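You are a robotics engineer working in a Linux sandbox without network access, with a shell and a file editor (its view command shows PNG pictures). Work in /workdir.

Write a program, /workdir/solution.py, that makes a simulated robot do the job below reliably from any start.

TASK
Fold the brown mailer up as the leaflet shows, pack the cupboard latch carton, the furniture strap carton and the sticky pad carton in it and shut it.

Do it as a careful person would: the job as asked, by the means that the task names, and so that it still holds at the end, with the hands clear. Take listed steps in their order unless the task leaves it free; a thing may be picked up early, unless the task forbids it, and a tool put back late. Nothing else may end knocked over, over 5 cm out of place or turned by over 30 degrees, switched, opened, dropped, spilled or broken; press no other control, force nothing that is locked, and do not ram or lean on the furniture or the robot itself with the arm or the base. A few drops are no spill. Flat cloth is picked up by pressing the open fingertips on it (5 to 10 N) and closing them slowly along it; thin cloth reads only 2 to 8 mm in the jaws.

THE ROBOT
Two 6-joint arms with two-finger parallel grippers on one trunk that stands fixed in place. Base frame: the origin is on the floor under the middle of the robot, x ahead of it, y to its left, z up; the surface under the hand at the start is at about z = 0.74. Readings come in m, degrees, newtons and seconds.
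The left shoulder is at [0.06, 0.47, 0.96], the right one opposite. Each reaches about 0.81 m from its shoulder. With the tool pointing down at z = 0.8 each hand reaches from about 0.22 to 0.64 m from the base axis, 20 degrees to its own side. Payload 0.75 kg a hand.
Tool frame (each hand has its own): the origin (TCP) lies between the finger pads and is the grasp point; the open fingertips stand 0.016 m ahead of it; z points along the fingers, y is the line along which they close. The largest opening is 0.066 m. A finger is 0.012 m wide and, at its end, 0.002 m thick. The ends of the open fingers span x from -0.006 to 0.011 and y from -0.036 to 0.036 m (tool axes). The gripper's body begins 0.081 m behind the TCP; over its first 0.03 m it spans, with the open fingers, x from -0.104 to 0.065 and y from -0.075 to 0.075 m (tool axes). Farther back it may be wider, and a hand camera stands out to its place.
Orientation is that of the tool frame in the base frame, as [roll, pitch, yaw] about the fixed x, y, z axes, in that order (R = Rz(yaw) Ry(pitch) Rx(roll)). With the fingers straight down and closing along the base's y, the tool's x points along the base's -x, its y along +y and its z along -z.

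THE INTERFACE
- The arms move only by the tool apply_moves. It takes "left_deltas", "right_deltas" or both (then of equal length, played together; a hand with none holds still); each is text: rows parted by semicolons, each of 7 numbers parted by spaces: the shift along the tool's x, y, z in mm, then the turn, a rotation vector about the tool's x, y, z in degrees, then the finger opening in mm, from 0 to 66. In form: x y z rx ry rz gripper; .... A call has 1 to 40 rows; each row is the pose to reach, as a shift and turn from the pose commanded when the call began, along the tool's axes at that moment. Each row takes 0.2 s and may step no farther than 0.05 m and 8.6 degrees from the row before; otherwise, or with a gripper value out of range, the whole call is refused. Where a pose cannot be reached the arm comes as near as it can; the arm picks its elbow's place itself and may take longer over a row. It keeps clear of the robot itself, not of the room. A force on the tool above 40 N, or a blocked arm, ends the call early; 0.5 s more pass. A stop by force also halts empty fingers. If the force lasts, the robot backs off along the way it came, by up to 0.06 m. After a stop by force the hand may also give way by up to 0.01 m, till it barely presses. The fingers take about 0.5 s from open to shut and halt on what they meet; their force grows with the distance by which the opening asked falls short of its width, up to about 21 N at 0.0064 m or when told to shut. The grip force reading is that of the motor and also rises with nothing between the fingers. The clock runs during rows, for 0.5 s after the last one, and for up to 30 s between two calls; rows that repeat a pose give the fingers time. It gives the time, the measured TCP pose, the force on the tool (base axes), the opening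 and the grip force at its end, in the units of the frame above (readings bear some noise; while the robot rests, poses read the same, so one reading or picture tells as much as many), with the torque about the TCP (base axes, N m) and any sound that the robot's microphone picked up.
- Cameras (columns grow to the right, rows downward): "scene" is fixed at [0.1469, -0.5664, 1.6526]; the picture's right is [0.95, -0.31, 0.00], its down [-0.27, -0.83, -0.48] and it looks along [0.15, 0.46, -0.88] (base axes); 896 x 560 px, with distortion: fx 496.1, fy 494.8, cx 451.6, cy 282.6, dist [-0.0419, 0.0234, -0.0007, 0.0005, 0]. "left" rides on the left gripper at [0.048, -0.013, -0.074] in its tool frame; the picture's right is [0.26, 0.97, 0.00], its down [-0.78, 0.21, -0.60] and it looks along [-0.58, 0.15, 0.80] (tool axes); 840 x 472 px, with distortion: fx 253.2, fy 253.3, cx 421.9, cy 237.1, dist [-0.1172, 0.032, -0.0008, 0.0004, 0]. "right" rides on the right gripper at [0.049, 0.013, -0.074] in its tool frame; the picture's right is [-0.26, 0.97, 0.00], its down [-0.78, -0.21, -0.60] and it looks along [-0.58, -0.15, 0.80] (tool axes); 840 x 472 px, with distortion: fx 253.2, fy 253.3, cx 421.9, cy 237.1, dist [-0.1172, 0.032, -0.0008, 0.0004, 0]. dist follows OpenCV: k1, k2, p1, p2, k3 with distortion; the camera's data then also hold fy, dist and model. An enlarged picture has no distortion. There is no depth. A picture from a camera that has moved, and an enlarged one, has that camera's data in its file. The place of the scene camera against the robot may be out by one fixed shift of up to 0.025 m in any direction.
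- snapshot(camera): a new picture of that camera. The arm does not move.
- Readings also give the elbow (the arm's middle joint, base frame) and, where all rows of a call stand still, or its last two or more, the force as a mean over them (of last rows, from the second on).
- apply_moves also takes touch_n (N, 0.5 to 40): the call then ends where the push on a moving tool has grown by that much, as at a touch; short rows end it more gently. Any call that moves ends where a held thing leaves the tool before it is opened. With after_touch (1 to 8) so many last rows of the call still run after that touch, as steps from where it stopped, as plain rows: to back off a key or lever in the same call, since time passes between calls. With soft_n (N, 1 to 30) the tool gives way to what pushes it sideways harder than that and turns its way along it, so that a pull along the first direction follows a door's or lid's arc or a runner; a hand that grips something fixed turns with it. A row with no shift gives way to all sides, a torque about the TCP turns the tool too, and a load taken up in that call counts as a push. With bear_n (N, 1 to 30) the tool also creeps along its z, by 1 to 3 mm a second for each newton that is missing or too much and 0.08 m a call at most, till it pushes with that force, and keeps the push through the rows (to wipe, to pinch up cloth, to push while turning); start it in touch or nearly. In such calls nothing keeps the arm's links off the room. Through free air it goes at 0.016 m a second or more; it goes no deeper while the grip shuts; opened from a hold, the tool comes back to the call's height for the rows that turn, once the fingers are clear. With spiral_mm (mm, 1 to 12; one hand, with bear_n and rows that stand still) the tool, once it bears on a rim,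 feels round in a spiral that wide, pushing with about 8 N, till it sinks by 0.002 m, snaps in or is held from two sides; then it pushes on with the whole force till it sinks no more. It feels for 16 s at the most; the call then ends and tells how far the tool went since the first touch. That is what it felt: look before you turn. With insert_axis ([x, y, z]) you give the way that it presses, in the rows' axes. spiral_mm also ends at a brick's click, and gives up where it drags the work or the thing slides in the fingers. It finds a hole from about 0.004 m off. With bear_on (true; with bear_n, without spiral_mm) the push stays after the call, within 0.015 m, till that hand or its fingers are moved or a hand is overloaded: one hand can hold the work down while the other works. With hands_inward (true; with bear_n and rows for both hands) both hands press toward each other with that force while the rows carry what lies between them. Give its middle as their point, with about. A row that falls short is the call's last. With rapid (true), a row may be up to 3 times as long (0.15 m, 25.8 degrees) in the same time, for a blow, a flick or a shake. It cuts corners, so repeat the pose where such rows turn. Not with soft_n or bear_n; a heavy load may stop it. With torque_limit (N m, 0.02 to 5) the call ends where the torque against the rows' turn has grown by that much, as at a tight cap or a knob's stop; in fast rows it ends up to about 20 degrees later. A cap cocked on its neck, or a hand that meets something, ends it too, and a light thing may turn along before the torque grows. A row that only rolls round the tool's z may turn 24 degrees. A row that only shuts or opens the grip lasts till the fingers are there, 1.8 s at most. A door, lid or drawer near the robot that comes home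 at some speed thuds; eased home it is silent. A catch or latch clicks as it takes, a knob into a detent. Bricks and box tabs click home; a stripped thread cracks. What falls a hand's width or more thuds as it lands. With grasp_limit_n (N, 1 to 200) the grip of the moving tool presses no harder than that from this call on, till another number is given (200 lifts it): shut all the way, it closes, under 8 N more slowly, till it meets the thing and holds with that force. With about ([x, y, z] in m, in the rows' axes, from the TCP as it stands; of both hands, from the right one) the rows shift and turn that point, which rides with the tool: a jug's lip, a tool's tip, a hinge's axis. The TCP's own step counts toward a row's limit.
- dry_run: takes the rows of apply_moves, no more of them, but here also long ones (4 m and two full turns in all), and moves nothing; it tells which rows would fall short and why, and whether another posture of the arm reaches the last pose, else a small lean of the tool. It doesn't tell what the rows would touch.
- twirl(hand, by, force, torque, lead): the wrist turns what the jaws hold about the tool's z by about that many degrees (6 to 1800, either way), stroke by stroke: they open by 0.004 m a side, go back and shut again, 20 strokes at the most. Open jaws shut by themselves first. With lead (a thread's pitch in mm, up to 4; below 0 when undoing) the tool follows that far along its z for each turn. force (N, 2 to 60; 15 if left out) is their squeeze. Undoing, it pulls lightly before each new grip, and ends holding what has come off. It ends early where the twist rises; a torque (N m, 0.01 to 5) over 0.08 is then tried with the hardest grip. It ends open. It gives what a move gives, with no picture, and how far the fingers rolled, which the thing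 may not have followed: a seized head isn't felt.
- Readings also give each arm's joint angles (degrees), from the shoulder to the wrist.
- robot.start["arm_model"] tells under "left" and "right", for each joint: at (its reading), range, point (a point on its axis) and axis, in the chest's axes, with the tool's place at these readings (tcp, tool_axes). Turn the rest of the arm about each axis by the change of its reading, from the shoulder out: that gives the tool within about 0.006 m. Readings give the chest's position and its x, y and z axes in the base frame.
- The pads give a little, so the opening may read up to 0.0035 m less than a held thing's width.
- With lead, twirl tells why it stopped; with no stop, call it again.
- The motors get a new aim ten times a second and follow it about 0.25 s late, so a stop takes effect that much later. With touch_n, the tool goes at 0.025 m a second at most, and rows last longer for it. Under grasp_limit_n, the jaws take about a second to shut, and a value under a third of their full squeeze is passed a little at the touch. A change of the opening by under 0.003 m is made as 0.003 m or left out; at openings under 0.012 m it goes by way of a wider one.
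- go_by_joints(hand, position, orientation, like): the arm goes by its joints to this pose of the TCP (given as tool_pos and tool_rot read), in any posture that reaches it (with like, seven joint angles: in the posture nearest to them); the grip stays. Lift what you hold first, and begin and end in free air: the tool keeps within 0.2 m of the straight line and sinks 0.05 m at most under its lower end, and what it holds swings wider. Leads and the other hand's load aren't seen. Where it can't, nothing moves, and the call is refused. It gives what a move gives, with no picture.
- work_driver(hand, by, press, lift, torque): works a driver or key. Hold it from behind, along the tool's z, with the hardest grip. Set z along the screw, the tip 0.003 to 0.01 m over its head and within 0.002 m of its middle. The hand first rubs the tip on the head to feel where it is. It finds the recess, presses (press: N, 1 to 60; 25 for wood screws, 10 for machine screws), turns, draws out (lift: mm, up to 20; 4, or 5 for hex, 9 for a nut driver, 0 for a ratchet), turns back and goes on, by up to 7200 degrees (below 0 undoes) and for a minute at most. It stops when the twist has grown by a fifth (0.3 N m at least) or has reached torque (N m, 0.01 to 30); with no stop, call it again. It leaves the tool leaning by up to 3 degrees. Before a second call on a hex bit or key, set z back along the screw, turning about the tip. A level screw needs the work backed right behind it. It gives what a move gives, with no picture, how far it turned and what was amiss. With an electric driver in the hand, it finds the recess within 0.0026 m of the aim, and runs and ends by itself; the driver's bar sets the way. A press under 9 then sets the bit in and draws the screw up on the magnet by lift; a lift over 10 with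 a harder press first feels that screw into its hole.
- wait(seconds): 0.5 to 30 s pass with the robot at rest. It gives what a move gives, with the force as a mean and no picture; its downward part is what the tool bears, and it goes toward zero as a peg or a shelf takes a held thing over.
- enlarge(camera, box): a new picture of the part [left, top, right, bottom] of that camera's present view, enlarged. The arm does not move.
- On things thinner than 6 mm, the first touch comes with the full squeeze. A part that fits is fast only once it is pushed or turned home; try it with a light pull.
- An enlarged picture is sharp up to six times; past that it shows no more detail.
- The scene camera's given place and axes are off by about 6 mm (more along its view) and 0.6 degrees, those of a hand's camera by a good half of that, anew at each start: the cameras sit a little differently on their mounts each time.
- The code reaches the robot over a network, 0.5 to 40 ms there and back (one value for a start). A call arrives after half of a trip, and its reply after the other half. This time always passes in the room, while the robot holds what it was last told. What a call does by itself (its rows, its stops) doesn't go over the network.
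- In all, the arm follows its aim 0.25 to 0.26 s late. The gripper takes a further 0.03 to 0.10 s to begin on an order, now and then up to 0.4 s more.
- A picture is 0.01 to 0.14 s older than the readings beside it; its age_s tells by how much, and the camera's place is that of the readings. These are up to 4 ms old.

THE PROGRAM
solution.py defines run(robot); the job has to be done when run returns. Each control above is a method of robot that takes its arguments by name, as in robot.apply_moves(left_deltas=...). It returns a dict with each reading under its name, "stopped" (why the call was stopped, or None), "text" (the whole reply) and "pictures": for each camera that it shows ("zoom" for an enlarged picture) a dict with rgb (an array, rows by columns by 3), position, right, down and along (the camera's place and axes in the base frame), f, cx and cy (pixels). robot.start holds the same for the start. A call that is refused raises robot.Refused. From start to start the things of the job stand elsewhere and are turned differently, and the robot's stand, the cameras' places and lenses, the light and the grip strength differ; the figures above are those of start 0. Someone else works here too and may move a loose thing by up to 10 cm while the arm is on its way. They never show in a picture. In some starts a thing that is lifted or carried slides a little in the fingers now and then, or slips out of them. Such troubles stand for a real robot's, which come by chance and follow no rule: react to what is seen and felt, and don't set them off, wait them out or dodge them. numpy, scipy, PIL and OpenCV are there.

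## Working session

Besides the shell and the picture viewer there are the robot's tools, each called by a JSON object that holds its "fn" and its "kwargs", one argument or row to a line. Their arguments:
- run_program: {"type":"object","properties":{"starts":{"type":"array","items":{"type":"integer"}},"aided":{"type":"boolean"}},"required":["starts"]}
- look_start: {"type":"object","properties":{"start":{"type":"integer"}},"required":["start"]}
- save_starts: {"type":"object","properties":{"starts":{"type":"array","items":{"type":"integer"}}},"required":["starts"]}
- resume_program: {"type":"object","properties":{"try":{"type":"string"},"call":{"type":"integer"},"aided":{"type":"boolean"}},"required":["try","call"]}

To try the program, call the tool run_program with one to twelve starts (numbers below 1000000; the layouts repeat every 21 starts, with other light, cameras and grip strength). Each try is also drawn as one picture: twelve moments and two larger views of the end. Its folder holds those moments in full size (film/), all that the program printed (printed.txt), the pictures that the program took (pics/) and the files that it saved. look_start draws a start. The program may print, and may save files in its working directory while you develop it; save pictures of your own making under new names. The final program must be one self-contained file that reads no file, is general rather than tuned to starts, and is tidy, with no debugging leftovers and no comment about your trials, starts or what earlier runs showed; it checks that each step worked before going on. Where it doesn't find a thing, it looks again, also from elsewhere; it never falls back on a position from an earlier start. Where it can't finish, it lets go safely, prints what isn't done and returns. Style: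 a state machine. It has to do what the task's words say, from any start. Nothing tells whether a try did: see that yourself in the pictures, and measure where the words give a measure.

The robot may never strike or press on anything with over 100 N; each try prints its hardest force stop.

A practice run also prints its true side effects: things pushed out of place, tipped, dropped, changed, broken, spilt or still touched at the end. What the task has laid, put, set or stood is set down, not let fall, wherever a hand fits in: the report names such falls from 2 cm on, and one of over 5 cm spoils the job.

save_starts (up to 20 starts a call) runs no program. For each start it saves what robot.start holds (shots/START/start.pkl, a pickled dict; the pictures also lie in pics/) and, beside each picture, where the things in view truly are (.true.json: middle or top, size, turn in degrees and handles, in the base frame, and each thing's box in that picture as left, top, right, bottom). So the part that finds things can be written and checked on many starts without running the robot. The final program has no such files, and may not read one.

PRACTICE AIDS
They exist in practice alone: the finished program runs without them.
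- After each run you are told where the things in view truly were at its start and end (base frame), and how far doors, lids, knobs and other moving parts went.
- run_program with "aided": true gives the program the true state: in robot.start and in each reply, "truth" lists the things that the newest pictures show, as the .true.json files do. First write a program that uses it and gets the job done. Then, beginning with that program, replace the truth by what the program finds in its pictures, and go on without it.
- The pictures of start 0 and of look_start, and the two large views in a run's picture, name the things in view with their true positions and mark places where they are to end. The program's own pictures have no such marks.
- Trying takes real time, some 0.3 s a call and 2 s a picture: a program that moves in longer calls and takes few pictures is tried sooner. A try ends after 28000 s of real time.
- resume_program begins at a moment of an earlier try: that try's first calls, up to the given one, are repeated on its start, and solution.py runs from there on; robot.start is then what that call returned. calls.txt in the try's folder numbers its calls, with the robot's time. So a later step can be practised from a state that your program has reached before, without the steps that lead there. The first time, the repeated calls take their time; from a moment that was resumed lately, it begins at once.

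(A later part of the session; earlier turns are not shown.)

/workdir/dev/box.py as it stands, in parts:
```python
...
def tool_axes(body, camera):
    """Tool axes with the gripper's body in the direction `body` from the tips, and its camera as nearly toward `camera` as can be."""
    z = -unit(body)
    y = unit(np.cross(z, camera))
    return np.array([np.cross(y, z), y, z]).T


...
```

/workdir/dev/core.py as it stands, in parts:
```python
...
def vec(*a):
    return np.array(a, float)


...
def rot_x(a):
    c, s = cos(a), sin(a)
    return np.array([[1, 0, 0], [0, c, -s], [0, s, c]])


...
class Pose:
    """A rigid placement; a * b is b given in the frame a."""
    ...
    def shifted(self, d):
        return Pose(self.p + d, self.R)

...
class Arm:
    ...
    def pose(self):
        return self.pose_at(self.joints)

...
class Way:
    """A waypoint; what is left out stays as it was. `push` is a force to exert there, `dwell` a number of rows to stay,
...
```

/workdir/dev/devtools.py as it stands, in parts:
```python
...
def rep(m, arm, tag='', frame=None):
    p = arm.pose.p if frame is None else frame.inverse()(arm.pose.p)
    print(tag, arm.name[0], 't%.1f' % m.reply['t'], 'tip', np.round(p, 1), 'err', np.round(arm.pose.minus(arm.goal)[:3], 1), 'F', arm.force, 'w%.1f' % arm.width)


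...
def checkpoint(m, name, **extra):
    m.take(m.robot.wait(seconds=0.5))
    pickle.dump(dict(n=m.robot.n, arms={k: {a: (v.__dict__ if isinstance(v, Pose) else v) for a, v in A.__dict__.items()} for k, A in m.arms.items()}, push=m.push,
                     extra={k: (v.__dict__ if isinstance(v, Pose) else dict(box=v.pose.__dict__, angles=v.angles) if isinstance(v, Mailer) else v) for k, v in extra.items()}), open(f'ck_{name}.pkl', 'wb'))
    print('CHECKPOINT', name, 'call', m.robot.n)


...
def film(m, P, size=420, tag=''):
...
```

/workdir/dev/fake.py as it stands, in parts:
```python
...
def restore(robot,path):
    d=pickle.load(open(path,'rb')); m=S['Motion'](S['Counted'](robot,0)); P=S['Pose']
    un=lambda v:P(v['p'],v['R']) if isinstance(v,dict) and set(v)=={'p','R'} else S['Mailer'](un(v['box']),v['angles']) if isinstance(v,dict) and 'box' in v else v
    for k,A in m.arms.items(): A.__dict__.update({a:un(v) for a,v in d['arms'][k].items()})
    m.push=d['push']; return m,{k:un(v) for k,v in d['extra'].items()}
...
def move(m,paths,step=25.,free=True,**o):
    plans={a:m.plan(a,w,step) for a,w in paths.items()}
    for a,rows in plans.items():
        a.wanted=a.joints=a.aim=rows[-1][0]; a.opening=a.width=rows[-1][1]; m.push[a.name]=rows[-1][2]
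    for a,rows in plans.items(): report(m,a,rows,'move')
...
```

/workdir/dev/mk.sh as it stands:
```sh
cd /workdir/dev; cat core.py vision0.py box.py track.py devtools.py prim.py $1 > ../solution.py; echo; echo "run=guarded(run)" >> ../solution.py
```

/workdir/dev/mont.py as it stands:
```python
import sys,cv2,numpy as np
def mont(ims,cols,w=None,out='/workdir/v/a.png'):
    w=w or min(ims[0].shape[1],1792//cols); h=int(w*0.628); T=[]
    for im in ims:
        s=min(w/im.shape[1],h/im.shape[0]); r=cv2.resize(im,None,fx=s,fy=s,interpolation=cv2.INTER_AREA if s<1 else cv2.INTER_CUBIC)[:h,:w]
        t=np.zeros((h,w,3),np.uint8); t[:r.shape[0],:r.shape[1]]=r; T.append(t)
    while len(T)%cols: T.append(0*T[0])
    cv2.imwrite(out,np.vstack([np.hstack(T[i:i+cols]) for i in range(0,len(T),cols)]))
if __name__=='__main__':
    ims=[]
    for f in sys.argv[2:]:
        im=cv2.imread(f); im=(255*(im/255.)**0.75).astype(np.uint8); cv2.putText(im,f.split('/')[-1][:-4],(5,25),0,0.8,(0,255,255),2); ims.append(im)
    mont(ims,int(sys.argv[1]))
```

{"fn": "resume_program", "kwargs": {
  "try": "043_start2",
  "call": 320,
  "aided": true
}}

```text
start 2: the program ran to its end; ended at 431 s after 21 calls; force stops 0; side effects: mailer right inner is still touched; picture: runs/045_start2/film.png
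truly, at the start (base frame, m): brown mailer middle [0.323, -0.035, 0.741], turned -109.0 degrees; cupboard latch carton middle [0.394, 0.347, 0.748], turned -29.0 degrees; brown mailer inside top [0.327, -0.036, 0.743], turned -109.0 degrees; furniture strap carton middle [0.433, -0.279, 0.748], turned 149.0 degrees; sticky pad carton middle [0.417, -0.375, 0.748], turned 26.0 degrees; brown mailer left front ear middle [0.275, 0.103, 0.741], turned to -0.0 degrees (shut 90.0, open 0.0); brown mailer left outer wall middle [0.364, 0.087, 0.741], turned to -0.0 degrees (shut 90.0, open 0.0); brown mailer front wall middle [0.237, -0.006, 0.741], turned to 0.0 degrees (shut 90.0, open 0.0); brown mailer left wall top middle [0.376, 0.123, 0.741], turned to 0.0 degrees (shut 90.0, open 0.0); brown mailer left inner wall middle [0.388, 0.158, 0.741], turned to 0.0 degrees (shut 90.0, open 0.0); brown mailer right inner wall middle [0.258, -0.227, 0.741], turned to 0.0 degrees (shut 90.0, open 0.0); brown mailer right wall top middle [0.27, -0.192, 0.741], turned to 0.0 degrees (shut 90.0, open 0.0); brown mailer right back ear middle [0.371, -0.172, 0.741], turned to 0.0 degrees (shut 90.0, open 0.0); brown mailer right outer wall middle [0.282, -0.156, 0.741], turned to -0.0 degrees (shut 90.0, open 0.0); brown mailer left back ear middle [0.445, 0.046, 0.741], turned to 0.0 degrees (shut 90.0, open 0.0); brown mailer right lid wing middle [0.459, -0.194, 0.741], turned to 0.0 degrees (shut 90.0, open 0.0)
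truly, at the end (base frame, m): brown mailer middle [0.406, -0.006, 0.741], turned -88.0 degrees; cupboard latch carton middle [0.4, 0.378, 0.748], turned -12.0 degrees; brown mailer inside top [0.41, -0.006, 0.743], turned -88.0 degrees; furniture strap carton middle [0.455, -0.292, 0.748], turned 134.0 degrees; sticky pad carton middle [0.417, -0.375, 0.748], turned 26.0 degrees; brown mailer right inner wall middle [0.408, -0.076, 0.782], turned to 61.9 degrees (shut 90.0, open 0.0); brown mailer right wall top middle [0.409, -0.097, 0.811], turned to 87.2 degrees (shut 90.0, open 0.0); brown mailer right front ear middle [0.374, -0.097, 0.777], turned to 89.3 degrees (shut 90.0, open 0.0); brown mailer right lid wing middle [0.479, -0.111, 0.865], turned to 0.1 degrees (shut 90.0, open 0.0); brown mailer right outer wall middle [0.409, -0.1, 0.776], turned to 88.6 degrees (shut 90.0, open 0.0); brown mailer front wall middle [0.346, -0.008, 0.776], turned to 84.0 degrees (shut 90.0, open 0.0); brown mailer right back ear middle [0.443, -0.095, 0.777], turned to 89.3 degrees (shut 90.0, open 0.0); brown mailer back wall middle [0.466, -0.004, 0.776], turned to 84.1 degrees (shut 90.0, open 0.0); brown mailer lid middle [0.476, -0.004, 0.865], turned to -1.0 degrees (shut 90.0, open 0.0); brown mailer left front ear middle [0.368, 0.085, 0.777], turned to 85.3 degrees (shut 90.0, open 0.0); brown mailer left back ear middle [0.438, 0.085, 0.777], turned to 90.1 degrees (shut 90.0, open 0.0)
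truly, parts that move: brown mailer left front ear turns from 90 (shut) to 0 (open) degrees: -0 at the start, -0 to 96.1 on the way, 85.3 at the end; brown mailer left outer wall turns from 90 (shut) to 0 (open) degrees: -0 at the start, -0 to 0.1 on the way, 0.1 at the end; brown mailer front wall turns from 90 (shut) to 0 (open) degrees: 0 at the start, 0 to 87.8 on the way, 84 at the end; brown mailer left wall top turns from 90 (shut) to 0 (open) degrees: 0 at the start, -0.1 to 0 on the way, -0.1 at the end; brown mailer left inner wall turns from 90 (shut) to 0 (open) degrees: 0 at the start, 0 to 0 on the way, 0 at the end; brown mailer right inner wall turns from 90 (shut) to 0 (open) degrees: 0 at the start, 0 to 72.5 on the way, 61.9 at the end; brown mailer right wall top turns from 90 (shut) to 0 (open) degrees: 0 at the start, 0 to 91.7 on the way, 87.2 at the end; brown mailer right back ear turns from 90 (shut) to 0 (open) degrees: 0 at the start, 0 to 91.8 on the way, 89.3 at the end
h90 r t411.7 tip [ 26.  -87.7  82.6] err [ 3.9 -1.5 -0.3] F [-4.2 -4.8  2.1] w0.0
  [1 h90] lbe=95 lfe=96 llw=-3 rbe=90 rfe=90 riw=35 row=90 rwt=8 B 405 15 0 -1 t0
top r t414.5 tip [ 20.7 -76.   66.5] err [-1.2  3.  -5. ] F [-1.6 -1.9 16.7] w0.0
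  [2 top] lbe=95 lfe=96 llw=-3 rbe=91 rfe=90 riw=32 row=88 rwt=85 B 404 15 0 -2 t0
CHECKPOINT topright call 327
alone r t417.9 tip [ 20.5 -75.7  66.3] err [-1.4  3.4 -5.2] F [-0.4 -1.3 16.8] w0.0
near l t420.3 tip [-20.7 -30.9  41.3] err [-0.8 -1.3  2.1] F [-4.2  3.5  1.6] w0.0
  [3 near] bw=84 fw=83 lbe=90 lfe=90 lid=-1 rbe=90 rfe=90 riw=29 row=88 rwt=89 B 404 15 0 -2 t0
swing l t422.2 tip [-17.  -59.5  21.6] err [ 3.1  2.7 -0.5] F [-4.1  6.6  1.4] w0.0
  [4 swing] bw=84 fw=84 lbe=90 lfe=90 lid=-1 rbe=89 rfe=89 riw=63 row=89 rwt=91 B 404 15 1 -2 t0
scrape l t424.0 tip [-10.  -70.8  25.9] err [10.2  5.5  1.8] F [-2.9 15.5  5.7] w0.0
  [5 scrape] bw=84 fw=84 lbe=90 lfe=90 lid=-1 rbe=89 rfe=89 riw=72 row=89 rwt=91 B 403 14 0 -0 t0
home l t425.6 tip [ -8.3 -74.3  25.1] err [12.   7.2  3. ] F [-7.7 20.1  7. ] w0.0
  [6 home] bw=84 fw=84 lbe=90 lfe=90 lid=-4 rbe=89 rfe=89 riw=72 row=89 rwt=91 B 403 11 0 1 t0
top r t425.6 tip [ 22.2 -77.8  65.4] err [ 0.2  1.2 -6.1] F [-0.3 -5.3 18.1] w0.0
back l t427.2 tip [-18.5 -70.9  17.5] err [ 1.5  1.8 -4.4] F [ 5.4 -7.6 -3.6] w0.0
  [7 back] bw=84 fw=84 lbe=90 lfe=90 lid=-1 rbe=89 rfe=89 riw=72 row=89 rwt=91 B 403 11 0 1 t0
off r t430.4 tip [  22.9 -116.5   93.4] err [ 0.8  1.1 -2.1] F [ 4.4  3.5 -3.6] w0.0
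  [8 off] bw=84 fw=84 lbe=90 lfe=85 lid=-1 rbe=89 rfe=89 riw=62 row=88 rwt=87 B 402 -2 1 3 t0
CHECKPOINT rolled call 341
```

```bash
cd /workdir/runs/045_start2; ls; python3 /workdir/dev/mont.py 2 f002* f004* f006* f008*
```

```text
calls.txt
ck_rolled.pkl
ck_topright.pkl
f001_h90.png
f002_top.png
f003_near.png
f004_swing.png
f005_scrape.png
f006_home.png
f007_back.png
f008_off.png
film
film.png
pic001.pkl
pic002.pkl
pic003.pkl
pic004.pkl
pic005.pkl
pic006.pkl
pic007.pkl
pic008.pkl
pics
printed.txt
servo.pkl
solution.py
```

View /workdir/v/a.png

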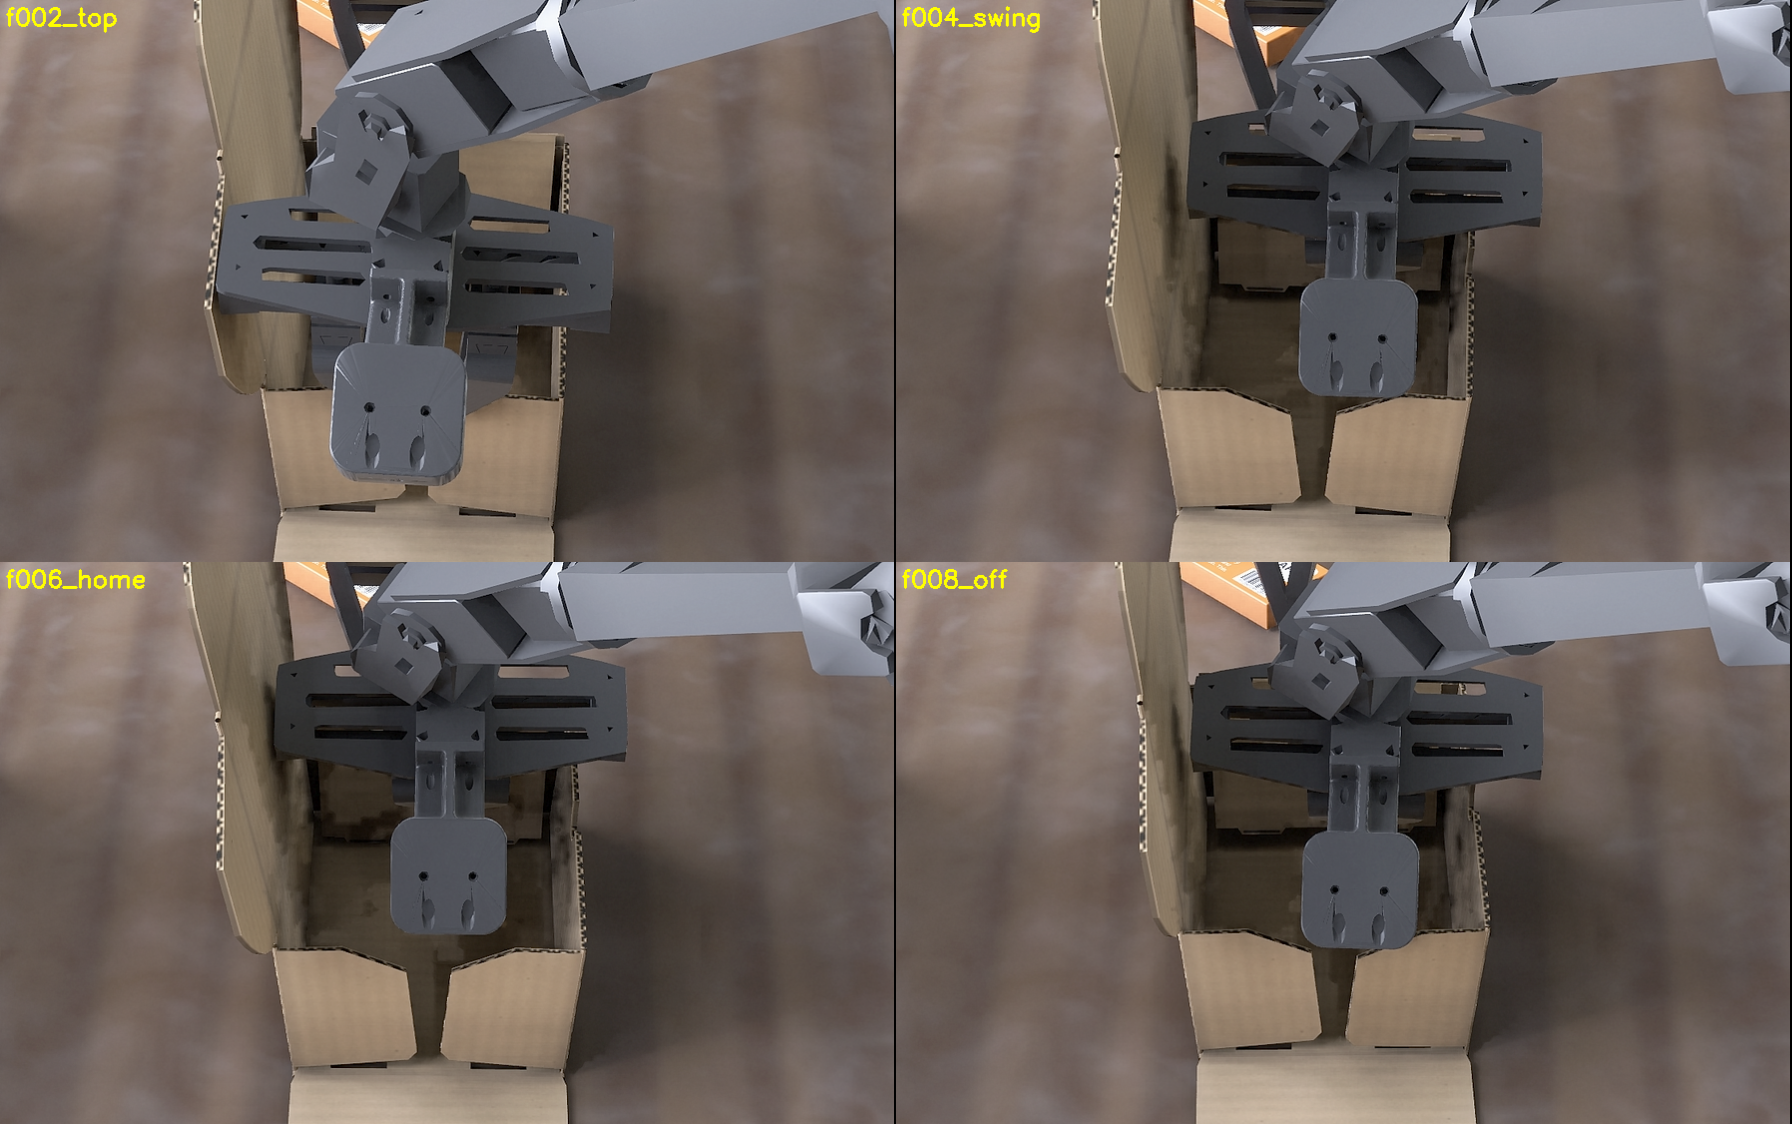

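```bash
cd /workdir/runs; for r in 043 044; do echo == $r; awk '/^def roll_side/,/^def hold_ears/' ${r}_start2/solution.py | head -50; awk '/^def run\(robot\):/,0' ${r}_start2/solution.py | grep -v guarded | head -30; cut -c1-150 ${r}_start2/printed.txt | tail -32; done
```

```text
== 043
def roll_side(m, A, H, box, C, stage=0):
    s, B = A.side, box.pose; n = A.name; o = B.R @ (0, s, 0); U = 42
    def wall(h1, h2, h3):
        return box.bent({n + ' outer wall': h1, n + ' wall top': h2, n + ' inner wall': h3}).panel(n + ' inner wall')
    def at(h1, h2, h3, d, lean, roll=0, u=10, **k):
        R = B.R @ rot_x(-s * lean) @ tool_axes((-.45 * min(1, h1 / 60), 0, 1), (-cos(roll), s * sin(roll), 0))
        return Way(Pose(wall(h1, h2, h3)((u, s * (169.1 + d), -3 * sin(roll) * (h1 < 80))), R), 0, **k)
    def go(tag, *ways, step=10):
        m.move({A: [at(*x) if isinstance(x, tuple) else x for x in ways]}, step=step, free=False); rep(m, A, tag, B); print('   tips', B.inverse()(A.pose([(0, k * (A.width / 2 + .85), 0) for k in (1, -1)])).ravel().round(1)); film(m, C, 400, tag)
    E = 65.7
    a0 = box.angles[n + ' inner wall'] + box.angles[n + ' wall top']
    def under(a, off=0):
        w = at(0, a / 8, a * 7 / 8, E, 45); w.pose = w.pose.shifted(B.R @ (0, s * (-7 + 1.2 + off), -19)); w.pose.p[2] = max(w.pose.p[2], TABLE + 5); return w
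    def two(lean, w, yaw, inward, down, v=85, z=72):
        R = B.R @ rot_z(s * yaw) @ rot_y(-25) @ rot_x(-s * lean) @ tool_axes(Z, (0, s, 0))
        return Way(finger_at(B((U, s * v, z)), R, w + 1.7, B.R[:, 0]), w, push=-inward * o - down * Z)
    if stage < 1:
        m.move({A: [Way(under(a0, 30).pose.shifted((0, 0, 40)), 0), under(a0, 15), under(a0)] + [under(a) for a in np.linspace(a0, 65, 4)[1:]]}, step=12, free=False)
        go('low', (0, 12, 52, 42, 47), (0, 12, 52, 15, 48))
        go('h90', (15, 12, 45, 14, 48), (30, 12, 42, 13, 45), (45, 12, 42, 11, 42, 20, 16), (60, 12, 42, 9, 38, 55, 24), (75, 12, 42, 7, 34, 80, U))
        go('corner', two(28, 0, 0, 0, 0, 92, 80), two(25, 0, 0, 4, 4, 90.5, 78.5), step=5)
        go('top', two(10, 0, 0, 6, 10, 88.5, 77), two(0, 0, 5, 5, 13, 86, 75), two(-5, 0, 8, 3, 14), step=5)
        let_up(m, [H], 20); m.move({H: [H.goal.shifted(-80 * o + 20 * Z)]}); rep(m, A, 'alone', B); film(m, C, 400, 'alone')
        checkpoint(m, 'top' + n, box=box)
    go('open', two(-15, 25, 22, 2, 11), two(-18, 52, 22, 2, 10), step=5)
    go('swing', two(-20, 52, 11, 1, 10), step=3)
    go('in', two(-21, 52, 3, 0, 10), Way(dwell=1), step=3)
    go('press', two(-21, 52, 1, 0, 20), Way(dwell=2), step=3)
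    checkpoint(m, 'pressed', box=box)
    go('off', Way(A.pose, push=(0, 0, 0)), A.pose.shifted(-10 * o + 10 * Z), A.pose.shifted(-10 * o + 50 * Z))


def hold_ears(m, H, box, cam=1, force=20):
def run(robot):
    m,ex=restore(robot,'/workdir/runs/032_start2/ck_raisedright.pkl'); L,R=m.arms['left'],m.arms['right']
    box=ex['box']; C=vec(400,-20,780)
    let_up(m,[L],110)
    hold_ears(m,L,box,-1); film(m,C,400,'held')
    checkpoint(m,'held',box=box)
    roll_side(m,R,L,box,C)
CHECKPOINT held call 320
low r t407.9 tip [  12.3 -177.3   15.5] err [ 2.2 -0.6 -0.2] F [-1.5 -3.3  2.6] w0.0
   tips [  12.3 -176.7   16.1   12.3 -177.9   14.9]
  [3 low] fw=87 lbe=94 lfe=95 llw=-3 rbe=90 rfe=90 riw=47 row=6 rwt=9 B 405 15 0 -1 t0
h90 r t412.5 tip [  43.8 -109.8   82.3] err [ 1.9  0.7 -0.6] F [-4.  -4.2  3.4] w0.0
   tips [  43.1 -109.5   82.1   44.6 -110.1   82.5]
  [4 h90] lbe=95 lfe=95 llw=-3 rbe=90 rfe=90 riw=37 row=76 rwt=8 B 405 15 0 -1 t0
corner r t414.5 tip [ 45.5 -89.8  79.6] err [4.3 0.5 1.4] F [-2.3 -6.2  5.8] w0.0
   tips [ 44.7 -89.8  79.2  46.3 -89.9  79.9]
  [5 corner] lbe=95 lfe=95 llw=-3 rbe=90 rfe=90 riw=45 row=90 rwt=13 B 405 15 0 -1 t0
top r t416.6 tip [ 45.2 -82.6  69.9] err [ 4.1  2.1 -1.8] F [ 1.1 -3.3 17.4] w0.0
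   tips [ 44.5 -82.5  69.5  46.  -82.7  70.2]
  [6 top] lbe=95 lfe=95 llw=-1 lid=-3 rbe=90 rfe=90 riw=30 row=90 rwt=91 B 405 15 0 -1 t0
alone r t420.4 tip [ 45.  -82.5  70. ] err [ 3.9  2.2 -1.7] F [ 1.3 -3.9 16.4] w0.0
  [7 alone] bw=84 llw=-1 lid=-3 rbe=90 rfe=90 riw=30 row=90 rwt=91 B 405 15 0 -1 t0
CHECKPOINT topright call 333
open r t423.7 tip [ 10.7 -70.7  44. ] err [ -8.6   5.4 -16.7] F [-0.9 -1.8  2.3] w51.5
   tips [-12.  -61.6  33.6  33.4 -79.9  54.3]
  [8 open] bw=83 fw=83 llw=-1 lid=-1 rbe=89 rfe=89 riw=52 rlw=-1 row=89 rwt=89 B 396 7 0 -4 t0
swing r t425.1 tip [  8.2 -79.6  40.3] err [ -9.9   1.1 -20.4] F [ 7.  10.  -1.8] w51.5
   tips [-15.8 -74.9  30.   32.3 -84.3  50.6]
  [9 swing] bw=83 fw=83 lid=-1 rbe=89 rfe=89 riw=52 rlw=-1 row=88 rwt=89 B 394 -9 0 -3 t0
in r t426.7 tip [  9.1 -84.6  40.2] err [ -8.6  -0.6 -20.5] F [ 5.2  9.8 -0.9] w51.5
   tips [-15.4 -83.2  29.9  33.6 -86.   50.4]
  [10 in] bw=83 fw=83 lid=0 rbe=89 rfe=89 riw=51 rlw=-1 row=88 rwt=89 B 394 -19 0 -2 t0
press r t428.7 tip [  1.5 -88.9  25.3] err [-16.3  -3.8 -35.4] F [ 2.6  4.2 -1.7] w51.5
   tips [-23.4 -88.   15.9  26.3 -89.8  34.6]
  [11 press] bw=83 fw=83 lid=0 rbe=89 rfe=89 riw=57 rlw=-1 row=88 rwt=89 B 390 -26 0 -2 t0
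CHECKPOINT pressed call 342
off r t432.9 tip [  3.8 -77.9  71.3] err [ 2.3  0.9 -4.3] F [ 1.5  2.6 -3.2] w51.5
   tips [-21.1 -76.9  61.8  28.6 -78.9  80.8]
  [12 off] bw=83 fw=77 lbe=89 lid=0 rbe=89 rfe=86 riw=30 rlw=-1 row=50 rwt=52 B 389 -35 0 -1 t0
== 044
def roll_side(m, A, H, box, C, stage=0):
    s, B = A.side, box.pose; n = A.name; o = B.R @ (0, s, 0)
    def at(h1, h2, h3, d, lean, w=0, f=-1, up=0, **k):
        b = box.bent({n + ' outer wall': h1, n + ' wall top': h2, n + ' inner wall': h3})
        P = b.panel(n + ' inner wall')((-3, s * (169.1 + d), 0)) + up * Z; R = B.R @ rot_x(-s * lean) @ tool_axes((-.27 * min(1, h1 / 45), 0, 1), -X)
        if w is None:
            O = b.panel(n + ' outer wall').inverse(); y = R[:, 1] * np.sign(R[:, 1] @ o)
            w = min(64, (-1.5 - O(P)[2]) / (O.R @ y)[2])
        return Way(finger_at(P, R, w, f * o), w, **k)
    def go(tag, *ways, step=10):
        m.move({A: [at(*x) if isinstance(x, tuple) else x for x in ways]}, step=step, free=False); rep(m, A, tag, B); print('   tips', B.inverse()(A.pose([(0, k * A.width / 2, 0) for k in (1, -1)]))[:, 1:].ravel().round(1)); film(m, C, 400, tag)
    E = 65.7
    a0 = box.angles[n + ' inner wall'] + box.angles[n + ' wall top']
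    def under(a, off=0):
        w = at(0, a / 8, a * 7 / 8, E, 45, f=0); w.pose = w.pose.shifted(B.R @ (0, s * (-7 + 1.2 + off), -19)); w.pose.p[2] = max(w.pose.p[2], TABLE + 5); return w
    if stage < 1:
        m.move({A: [Way(under(a0, 30).pose.shifted((0, 0, 40)), 0), under(a0, 15), under(a0)] + [under(a) for a in np.linspace(a0, 65, 4)[1:]]}, step=12, free=False)
        go('h90', (0, 12, 52, 42, 47), (0, 12, 52, 13, 48), (15, 12, 45, 12, 48), (22, 12, 42, 11, 48), (35, 12, 42, 10, 46, 36), (50, 12, 40, 9, 42, 36), (65, 12, 38, 8, 36, 36), (80, 12, 38, 7, 30, 36), (90, 14, 38, 6, 25, 36))
        go('top', (90, 40, 38, 5, 22, 32), (90, 70, 38, 5, 20, 28), at(90, 92, 40, 6, 18, 24, up=-2), step=3)
        checkpoint(m, 'top' + n, box=box)
    go('d12', (90, 90, 50, 13, 16, None), step=3)
    go('d20', (90, 90, 62, 21, 12, None), step=3)
    go('d28', (90, 88, 76, 29, 6, None), step=3)
    go('squeezed', Way(Pose(B((-3, 90 * s, 37)), at(90, 0, 0, 0, 0).pose.R), 0), Way(dwell=4), step=3)
    checkpoint(m, 'squeezed', box=box)
    go('pull', Way(push=(0, 0, -15)), Way(dwell=3))
    go('opened', Way(A.pose, push=(0, 0, 0)), Way(opening=30, dwell=3))


def hold_ears(m, H, box, cam=1, force=20):
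def run(robot):
    m,ex=restore(robot,'/workdir/runs/043_start2/ck_held.pkl'); L,R=m.arms['left'],m.arms['right']
    box=ex['box']; C=vec(400,-20,780)
    roll_side(m,R,L,box,C)
h90 r t410.9 tip [   1.1 -105.4   73.8] err [ 4.1 -1.3 -0.3] F [-5.3 -6.2  5. ] w35.7
   tips [ -89.2   81.3 -121.6   66.3]
  [1 h90] lbe=95 lfe=95 llw=-3 rbe=90 rfe=90 riw=40 row=90 rwt=12 B 405 15 0 -1 t0
top r t413.6 tip [  3.1 -90.1  66.6] err [6.2 2.3 5.2] F [-2.8 -3.6  5.8] w24.2
   tips [ -78.7   70.5 -101.6   62.7]
  [2 top] lbe=95 lfe=95 llw=-3 rbe=90 rfe=91 riw=50 row=90 rwt=65 B 405 15 0 -1 t0
CHECKPOINT topright call 327
d12 r t415.8 tip [  2.5 -84.9  62.7] err [5.5 1.7 4.2] F [-3.1 -3.7  5.2] w21.1
   tips [-74.8  65.7 -95.   59.6]
  [3 d12] lbe=95 lfe=96 llw=-3 rbe=90 rfe=90 riw=53 row=90 rwt=71 B 405 15 0 -1 t0
d20 r t417.1 tip [  2.6 -85.   53.8] err [5.7 0.7 3.6] F [-2.  -4.4  4.4] w20.5
   tips [-75.   56.  -95.   51.6]
  [4 d20] lbe=95 lfe=96 llw=-3 rbe=90 rfe=90 riw=52 row=90 rwt=91 B 405 15 0 -1 t0
d28 r t418.8 tip [  2.8 -85.5  44.9] err [5.8 1.1 2.8] F [-2.5 -4.3  4. ] w18.9
   tips [-76.1  45.9 -94.9  43.8]
  [5 d28] lbe=95 lfe=96 llw=-3 rbe=89 rfe=90 riw=65 row=90 rwt=93 B 405 15 0 -1 t0
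squeezed r t420.8 tip [  3.2 -86.6  44.3] err [6.3 3.2 7.3] F [-2.8 -5.6  8.5] w16.4
   tips [-78.4  44.5 -94.8  44.2]
  [6 squeezed] lbe=95 lfe=96 llw=-3 rbe=89 rfe=90 riw=69 row=89 rwt=93 B 405 15 0 -1 t0
CHECKPOINT squeezed call 336
pull r t424.2 tip [  3.4 -86.6  44. ] err [6.5 3.2 7. ] F [-1.7 -2.4 28.9] w16.4
   tips [-78.4  44.1 -94.8  43.9]
  [7 pull] lbe=95 lfe=96 llw=-3 rbe=89 rfe=90 riw=70 row=89 rwt=92 B 405 15 0 -1 t0
opened r t426.8 tip [  5.5 -83.8  47.4] err [2.2 2.7 3.4] F [-4.2 -2.4  0.6] w30.7
   tips [-68.5  47.6 -99.2  47.2]
  [8 opened] lbe=95 lfe=96 llw=-3 rbe=89 rfe=89 riw=58 row=88 rwt=85 B 405 15 0 -1 t0
```

```bash
cd /workdir/dev; cat > e11.py <<'E'
def run(robot):
    m,ex=restore(robot,'/workdir/runs/044_start2/ck_squeezed.pkl'); H,A=m.arms['left'],m.arms['right']
    box=ex['box']; C=vec(400,-20,780); s, B = A.side, box.pose; n = A.name; o = B.R @ (0, s, 0)
    def go(tag, *ways, step=10):
        m.move({A: ways}, step=step, free=False); rep(m, A, tag, B); film(m, C, 400, tag)
    R = B.R @ tool_axes((-.27, 0, 1), -X)
    at = lambda v, z, w, **k: Way(Pose(B((-3, s * v, z)), R), w, **k)
    go('open', Way(A.pose, push=(0,0,0)), at(80, 44, 36), at(77, 30, 42), at(77, 15, 42))
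    go('shut', at(83, 15, 28), at(88, 15, 14), at(90, 15, 0), Way(dwell=3), step=3)
    checkpoint(m,'toggled',box=box)
    go('open', at(88, 15, 22), Way(dwell=2))
    go('open2', at(86, 15, 36), at(86, 90, 36))
    checkpoint(m,'free',box=box)
E
sh mk.sh e11.py; python3 fake.py
```

```text
  ! open 5 move r fing/rfe=-1 dummy/rlw=-1 dummy/lid=-1 dummy/tf=-1
  ! shut 5 move r dummy/rlw=-1 dummy/lid=-1 dummy/tf=-1 fing/rfe=-1 fing/rbe=-1
  ! open 5 move r dummy/rlw=-1 dummy/lid=-1 dummy/tf=-1
  ! open2 5 move r dummy/rlw=-1 dummy/lid=-1 dummy/tf=-1
ok
```

{"fn": "resume_program", "kwargs": {
  "try": "044_start2",
  "call": 336,
  "aided": true
}}

```text
start 2: the program ran to its end; ended at 432 s after 11 calls; force stops 0; side effects: mailer left front ear is still touched; mailer left back ear is still touched; mailer left dust is still touched; picture: runs/046_start2/film.png
truly, at the start (base frame, m): brown mailer middle [0.323, -0.035, 0.741], turned -109.0 degrees; cupboard latch carton middle [0.394, 0.347, 0.748], turned -29.0 degrees; brown mailer inside top [0.327, -0.036, 0.743], turned -109.0 degrees; furniture strap carton middle [0.433, -0.279, 0.748], turned 149.0 degrees; sticky pad carton middle [0.417, -0.375, 0.748], turned 26.0 degrees; brown mailer left front ear middle [0.275, 0.103, 0.741], turned to -0.0 degrees (shut 90.0, open 0.0); brown mailer left outer wall middle [0.364, 0.087, 0.741], turned to -0.0 degrees (shut 90.0, open 0.0); brown mailer front wall middle [0.237, -0.006, 0.741], turned to 0.0 degrees (shut 90.0, open 0.0); brown mailer left wall top middle [0.376, 0.123, 0.741], turned to 0.0 degrees (shut 90.0, open 0.0); brown mailer left inner wall middle [0.388, 0.158, 0.741], turned to 0.0 degrees (shut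 90.0, open 0.0); brown mailer right inner wall middle [0.258, -0.227, 0.741], turned to 0.0 degrees (shut 90.0, open 0.0); brown mailer right wall top middle [0.27, -0.192, 0.741], turned to 0.0 degrees (shut 90.0, open 0.0); brown mailer right back ear middle [0.371, -0.172, 0.741], turned to 0.0 degrees (shut 90.0, open 0.0); brown mailer right outer wall middle [0.282, -0.156, 0.741], turned to -0.0 degrees (shut 90.0, open 0.0); brown mailer left back ear middle [0.445, 0.046, 0.741], turned to 0.0 degrees (shut 90.0, open 0.0); brown mailer right lid wing middle [0.459, -0.194, 0.741], turned to 0.0 degrees (shut 90.0, open 0.0)
truly, at the end (base frame, m): brown mailer middle [0.409, 0.015, 0.741], turned -92.0 degrees; cupboard latch carton middle [0.4, 0.378, 0.748], turned -12.0 degrees; brown mailer inside top [0.413, 0.015, 0.743], turned -92.0 degrees; furniture strap carton middle [0.455, -0.292, 0.748], turned 134.0 degrees; sticky pad carton middle [0.417, -0.375, 0.748], turned 26.0 degrees; brown mailer right wall top middle [0.406, -0.075, 0.811], turned to 77.0 degrees (shut 90.0, open 0.0); brown mailer left front ear middle [0.38, 0.102, 0.775], turned to 100.2 degrees (shut 90.0, open 0.0); brown mailer left back ear middle [0.447, 0.099, 0.777], turned to 99.1 degrees (shut 90.0, open 0.0); brown mailer right inner wall middle [0.406, -0.071, 0.778], turned to 102.2 degrees (shut 90.0, open 0.0); brown mailer right outer wall middle [0.406, -0.078, 0.776], turned to 89.7 degrees (shut 90.0, open 0.0); brown mailer right front ear middle [0.374, -0.074, 0.775], turned to 89.5 degrees (shut 90.0, open 0.0); brown mailer right back ear middle [0.44, -0.076, 0.777], turned to 89.5 degrees (shut 90.0, open 0.0); brown mailer right lid wing middle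 [0.476, -0.095, 0.864], turned to 0.1 degrees (shut 90.0, open 0.0); brown mailer left outer wall middle [0.414, 0.143, 0.742], turned to 0.3 degrees (shut 90.0, open 0.0); brown mailer left lid wing middle [0.486, 0.12, 0.864], turned to -3.2 degrees (shut 90.0, open 0.0); brown mailer left wall top middle [0.416, 0.181, 0.742], turned to -0.1 degrees (shut 90.0, open 0.0)
truly, parts that move: brown mailer left front ear turns from 90 (shut) to 0 (open) degrees: -0 at the start, -0 to 100.2 on the way, 100.2 at the end; brown mailer left outer wall turns from 90 (shut) to 0 (open) degrees: -0 at the start, -0 to 0.3 on the way, 0.3 at the end; brown mailer front wall turns from 90 (shut) to 0 (open) degrees: 0 at the start, 0 to 88.2 on the way, 88.2 at the end; brown mailer left wall top turns from 90 (shut) to 0 (open) degrees: 0 at the start, -0.1 to 0 on the way, -0.1 at the end; brown mailer left inner wall turns from 90 (shut) to 0 (open) degrees: 0 at the start, 0 to 0 on the way, 0 at the end; brown mailer right inner wall turns from 90 (shut) to 0 (open) degrees: 0 at the start, 0 to 106.7 on the way, 102.2 at the end; brown mailer right wall top turns from 90 (shut) to 0 (open) degrees: 0 at the start, 0 to 93.3 on the way, 77 at the end; brown mailer right back ear turns from 90 (shut) to 0 (open) degrees: 0 at the start, 0 to 90.7 on the way, 89.5 at the end
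open r t423.8 tip [ -1.1 -74.5  16. ] err [2.  2.4 1. ] F [0.5 0.  3.8] w42.2
  [1 open] bw=84 fw=88 lbe=95 lfe=96 llw=-3 rbe=89 rfe=89 riw=60 row=88 rwt=89 B 405 15 0 -1 t0
shut r t426.2 tip [  0.  -88.1  15.3] err [3.1 1.8 0.3] F [4.3 5.4 0.2] w8.4
  [2 shut] fw=88 lbe=98 lfe=99 llw=-2 rbe=89 rfe=89 riw=106 row=89 rwt=73 B 405 18 0 -1 t0
CHECKPOINT toggled call 342
open r t428.6 tip [ -0.8 -88.   12.8] err [ 2.2 -0.1 -2.2] F [-2.7 -3.8  2. ] w22.6
  [3 open] fw=88 lbe=99 lfe=100 llw=-3 rbe=89 rfe=89 riw=102 row=89 rwt=76 B 405 18 0 -1 t0
open2 r t431.0 tip [ -1.5 -85.3  85.9] err [ 1.5  0.7 -4.1] F [ 0.6 -0.4 -3.2] w36.6
  [4 open2] lbe=99 lfe=100 llw=-3 rbe=89 rfe=89 riw=102 row=89 rwt=76 B 405 18 0 -1 t0
CHECKPOINT free call 347
```

```bash
cd /workdir/dev; cat > e11.py <<'E'
def run(robot):
    m,ex=restore(robot,'/workdir/runs/046_start2/ck_free.pkl'); H,A=m.arms['left'],m.arms['right']
    box=ex['box']; C=vec(400,-20,780); s, B = A.side, box.pose.shifted((0,3,0)); n = A.name; o = B.R @ (0, s, 0)
    def go(tag, *ways, step=10):
        m.move({A: ways}, step=step, free=False); rep(m, A, tag, B); film(m, C, 400, tag)
    RA = B.R @ rot_x(-s * 48) @ tool_axes(Z, -X)
    top = lambda v, z, down, **k: Way(Pose(B((0, s * v, z)), RA), 0, push=- down * Z, **k)
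    go('over', top(90, 100, 0), top(79, 85, 0), step=20)
    go('p', top(79, 71, 3), top(79, 70, 10, dwell=1), step=3)
    go('p', top(79, 68, 18, dwell=1), step=3)
    go('p', top(79, 67, 25, dwell=1), step=3)
    go('off', Way(A.pose, push=(0,0,0)), top(85, 100, 0), top(150, 120, 0))
    m.robot.wait(seconds=10); film(m, C, 300, 'later')
    checkpoint(m,'clicked',box=box)
E
sh mk.sh e11.py; python3 fake.py
```

```text
  ! over 5 move r dummy/tf=0
ok
```

{"fn": "resume_program", "kwargs": {
  "try": "046_start2",
  "call": 347,
  "aided": true
}}

```text
start 2: the program ran to its end; ended at 456 s after 14 calls; force stops 0; side effects: mailer left front ear is still touched; mailer left back ear is still touched; mailer left dust is still touched; picture: runs/047_start2/film.png
truly, at the start (base frame, m): brown mailer middle [0.323, -0.035, 0.741], turned -109.0 degrees; cupboard latch carton middle [0.394, 0.347, 0.748], turned -29.0 degrees; brown mailer inside top [0.327, -0.036, 0.743], turned -109.0 degrees; furniture strap carton middle [0.433, -0.279, 0.748], turned 149.0 degrees; sticky pad carton middle [0.417, -0.375, 0.748], turned 26.0 degrees; brown mailer left front ear middle [0.275, 0.103, 0.741], turned to -0.0 degrees (shut 90.0, open 0.0); brown mailer left outer wall middle [0.364, 0.087, 0.741], turned to -0.0 degrees (shut 90.0, open 0.0); brown mailer front wall middle [0.237, -0.006, 0.741], turned to 0.0 degrees (shut 90.0, open 0.0); brown mailer left wall top middle [0.376, 0.123, 0.741], turned to 0.0 degrees (shut 90.0, open 0.0); brown mailer left inner wall middle [0.388, 0.158, 0.741], turned to 0.0 degrees (shut 90.0, open 0.0); brown mailer right inner wall middle [0.258, -0.227, 0.741], turned to 0.0 degrees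 (shut 90.0, open 0.0); brown mailer right wall top middle [0.27, -0.192, 0.741], turned to 0.0 degrees (shut 90.0, open 0.0); brown mailer right back ear middle [0.371, -0.172, 0.741], turned to 0.0 degrees (shut 90.0, open 0.0); brown mailer right outer wall middle [0.282, -0.156, 0.741], turned to -0.0 degrees (shut 90.0, open 0.0); brown mailer left back ear middle [0.445, 0.046, 0.741], turned to 0.0 degrees (shut 90.0, open 0.0); brown mailer right lid wing middle [0.459, -0.194, 0.741], turned to 0.0 degrees (shut 90.0, open 0.0)
truly, at the end (base frame, m): brown mailer middle [0.409, 0.015, 0.741], turned -92.0 degrees; cupboard latch carton middle [0.4, 0.378, 0.748], turned -12.0 degrees; brown mailer inside top [0.413, 0.015, 0.743], turned -92.0 degrees; furniture strap carton middle [0.455, -0.292, 0.748], turned 134.0 degrees; sticky pad carton middle [0.417, -0.375, 0.748], turned 26.0 degrees; brown mailer left front ear middle [0.38, 0.101, 0.775], turned to 101.2 degrees (shut 90.0, open 0.0); brown mailer left back ear middle [0.447, 0.099, 0.777], turned to 100.0 degrees (shut 90.0, open 0.0); brown mailer left outer wall middle [0.414, 0.143, 0.742], turned to 0.3 degrees (shut 90.0, open 0.0); brown mailer right lid wing middle [0.475, -0.095, 0.865], turned to 0.1 degrees (shut 90.0, open 0.0); brown mailer left lid wing middle [0.485, 0.12, 0.864], turned to -4.3 degrees (shut 90.0, open 0.0); brown mailer right wall top middle [0.406, -0.075, 0.81], turned to 93.3 degrees (shut 90.0, open 0.0); brown mailer left wall top middle [0.416, 0.181, 0.742], turned to -0.1 degrees (shut 90.0, open 0.0); brown mailer front wall middle [0.352, 0.017, 0.776], turned to 88.8 degrees (shut 90.0, open 0.0); brown mailer back wall middle [0.469, 0.013, 0.776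], turned to 85.3 degrees (shut 90.0, open 0.0); brown mailer right outer wall middle [0.406, -0.078, 0.776], turned to 89.6 degrees (shut 90.0, open 0.0); brown mailer right inner wall middle [0.406, -0.071, 0.776], turned to 86.1 degrees (shut 90.0, open 0.0)
truly, parts that move: brown mailer left front ear turns from 90 (shut) to 0 (open) degrees: -0 at the start, -0 to 101.2 on the way, 101.2 at the end; brown mailer left outer wall turns from 90 (shut) to 0 (open) degrees: -0 at the start, -0 to 0.3 on the way, 0.3 at the end; brown mailer front wall turns from 90 (shut) to 0 (open) degrees: 0 at the start, 0 to 88.8 on the way, 88.8 at the end; brown mailer left wall top turns from 90 (shut) to 0 (open) degrees: 0 at the start, -0.1 to 0 on the way, -0.1 at the end; brown mailer left inner wall turns from 90 (shut) to 0 (open) degrees: 0 at the start, 0 to 0 on the way, 0 at the end; brown mailer right inner wall turns from 90 (shut) to 0 (open) degrees: 0 at the start, 0 to 106.7 on the way, 86.1 at the end; brown mailer right wall top turns from 90 (shut) to 0 (open) degrees: 0 at the start, 0 to 94.8 on the way, 93.3 at the end; brown mailer right back ear turns from 90 (shut) to 0 (open) degrees: 0 at the start, 0 to 90.1 on the way, 89.5 at the end
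over r t434.5 tip [ -0.6 -77.4  83.3] err [-0.5  1.6 -1.7] F [-2.6 -2.9  1.8] w0.0
  [1 over] lbe=99 lfe=100 llw=-3 rbe=89 rfe=89 riw=102 row=89 rwt=77 B 405 18 0 -1 t0
TEXT heard: click, click
p r t436.9 tip [ -1.2 -76.3  67.5] err [-1.1  2.7 -2.5] F [-1.6 -0.6 12.8] w0.0
  [2 p] lbe=99 lfe=100 llw=-3 rbe=90 rfe=90 riw=95 row=90 rwt=83 B 405 18 0 -1 t0
p r t438.3 tip [ -1.3 -76.9  66.3] err [-1.2  2.2 -1.7] F [-2.7 -1.3 23.4] w0.0
  [3 p] lbe=99 lfe=100 llw=-3 rbe=89 rfe=89 riw=86 row=89 rwt=94 B 405 18 0 -1 t0
p r t439.7 tip [ -1.1 -76.8  66. ] err [-1.   2.2 -1. ] F [-3.3 -0.5 34.2] w0.0
  [4 p] lbe=99 lfe=100 llw=-3 rbe=89 rfe=89 riw=85 row=89 rwt=94 B 405 18 0 -1 t0
off r t444.3 tip [   1.7 -149.1  119.7] err [ 1.8  0.8 -0.3] F [ 3.6  2.5 -2.9] w0.0
  [5 off] bw=85 fw=88 lbe=99 lfe=100 llw=-4 riw=86 row=89 rwt=93 B 405 18 0 -1 t0
  [6 later] bw=85 fw=88 lbe=100 lfe=101 llw=-4 riw=86 row=89 rwt=93 B 405 18 0 -1 t0
CHECKPOINT clicked call 361
```

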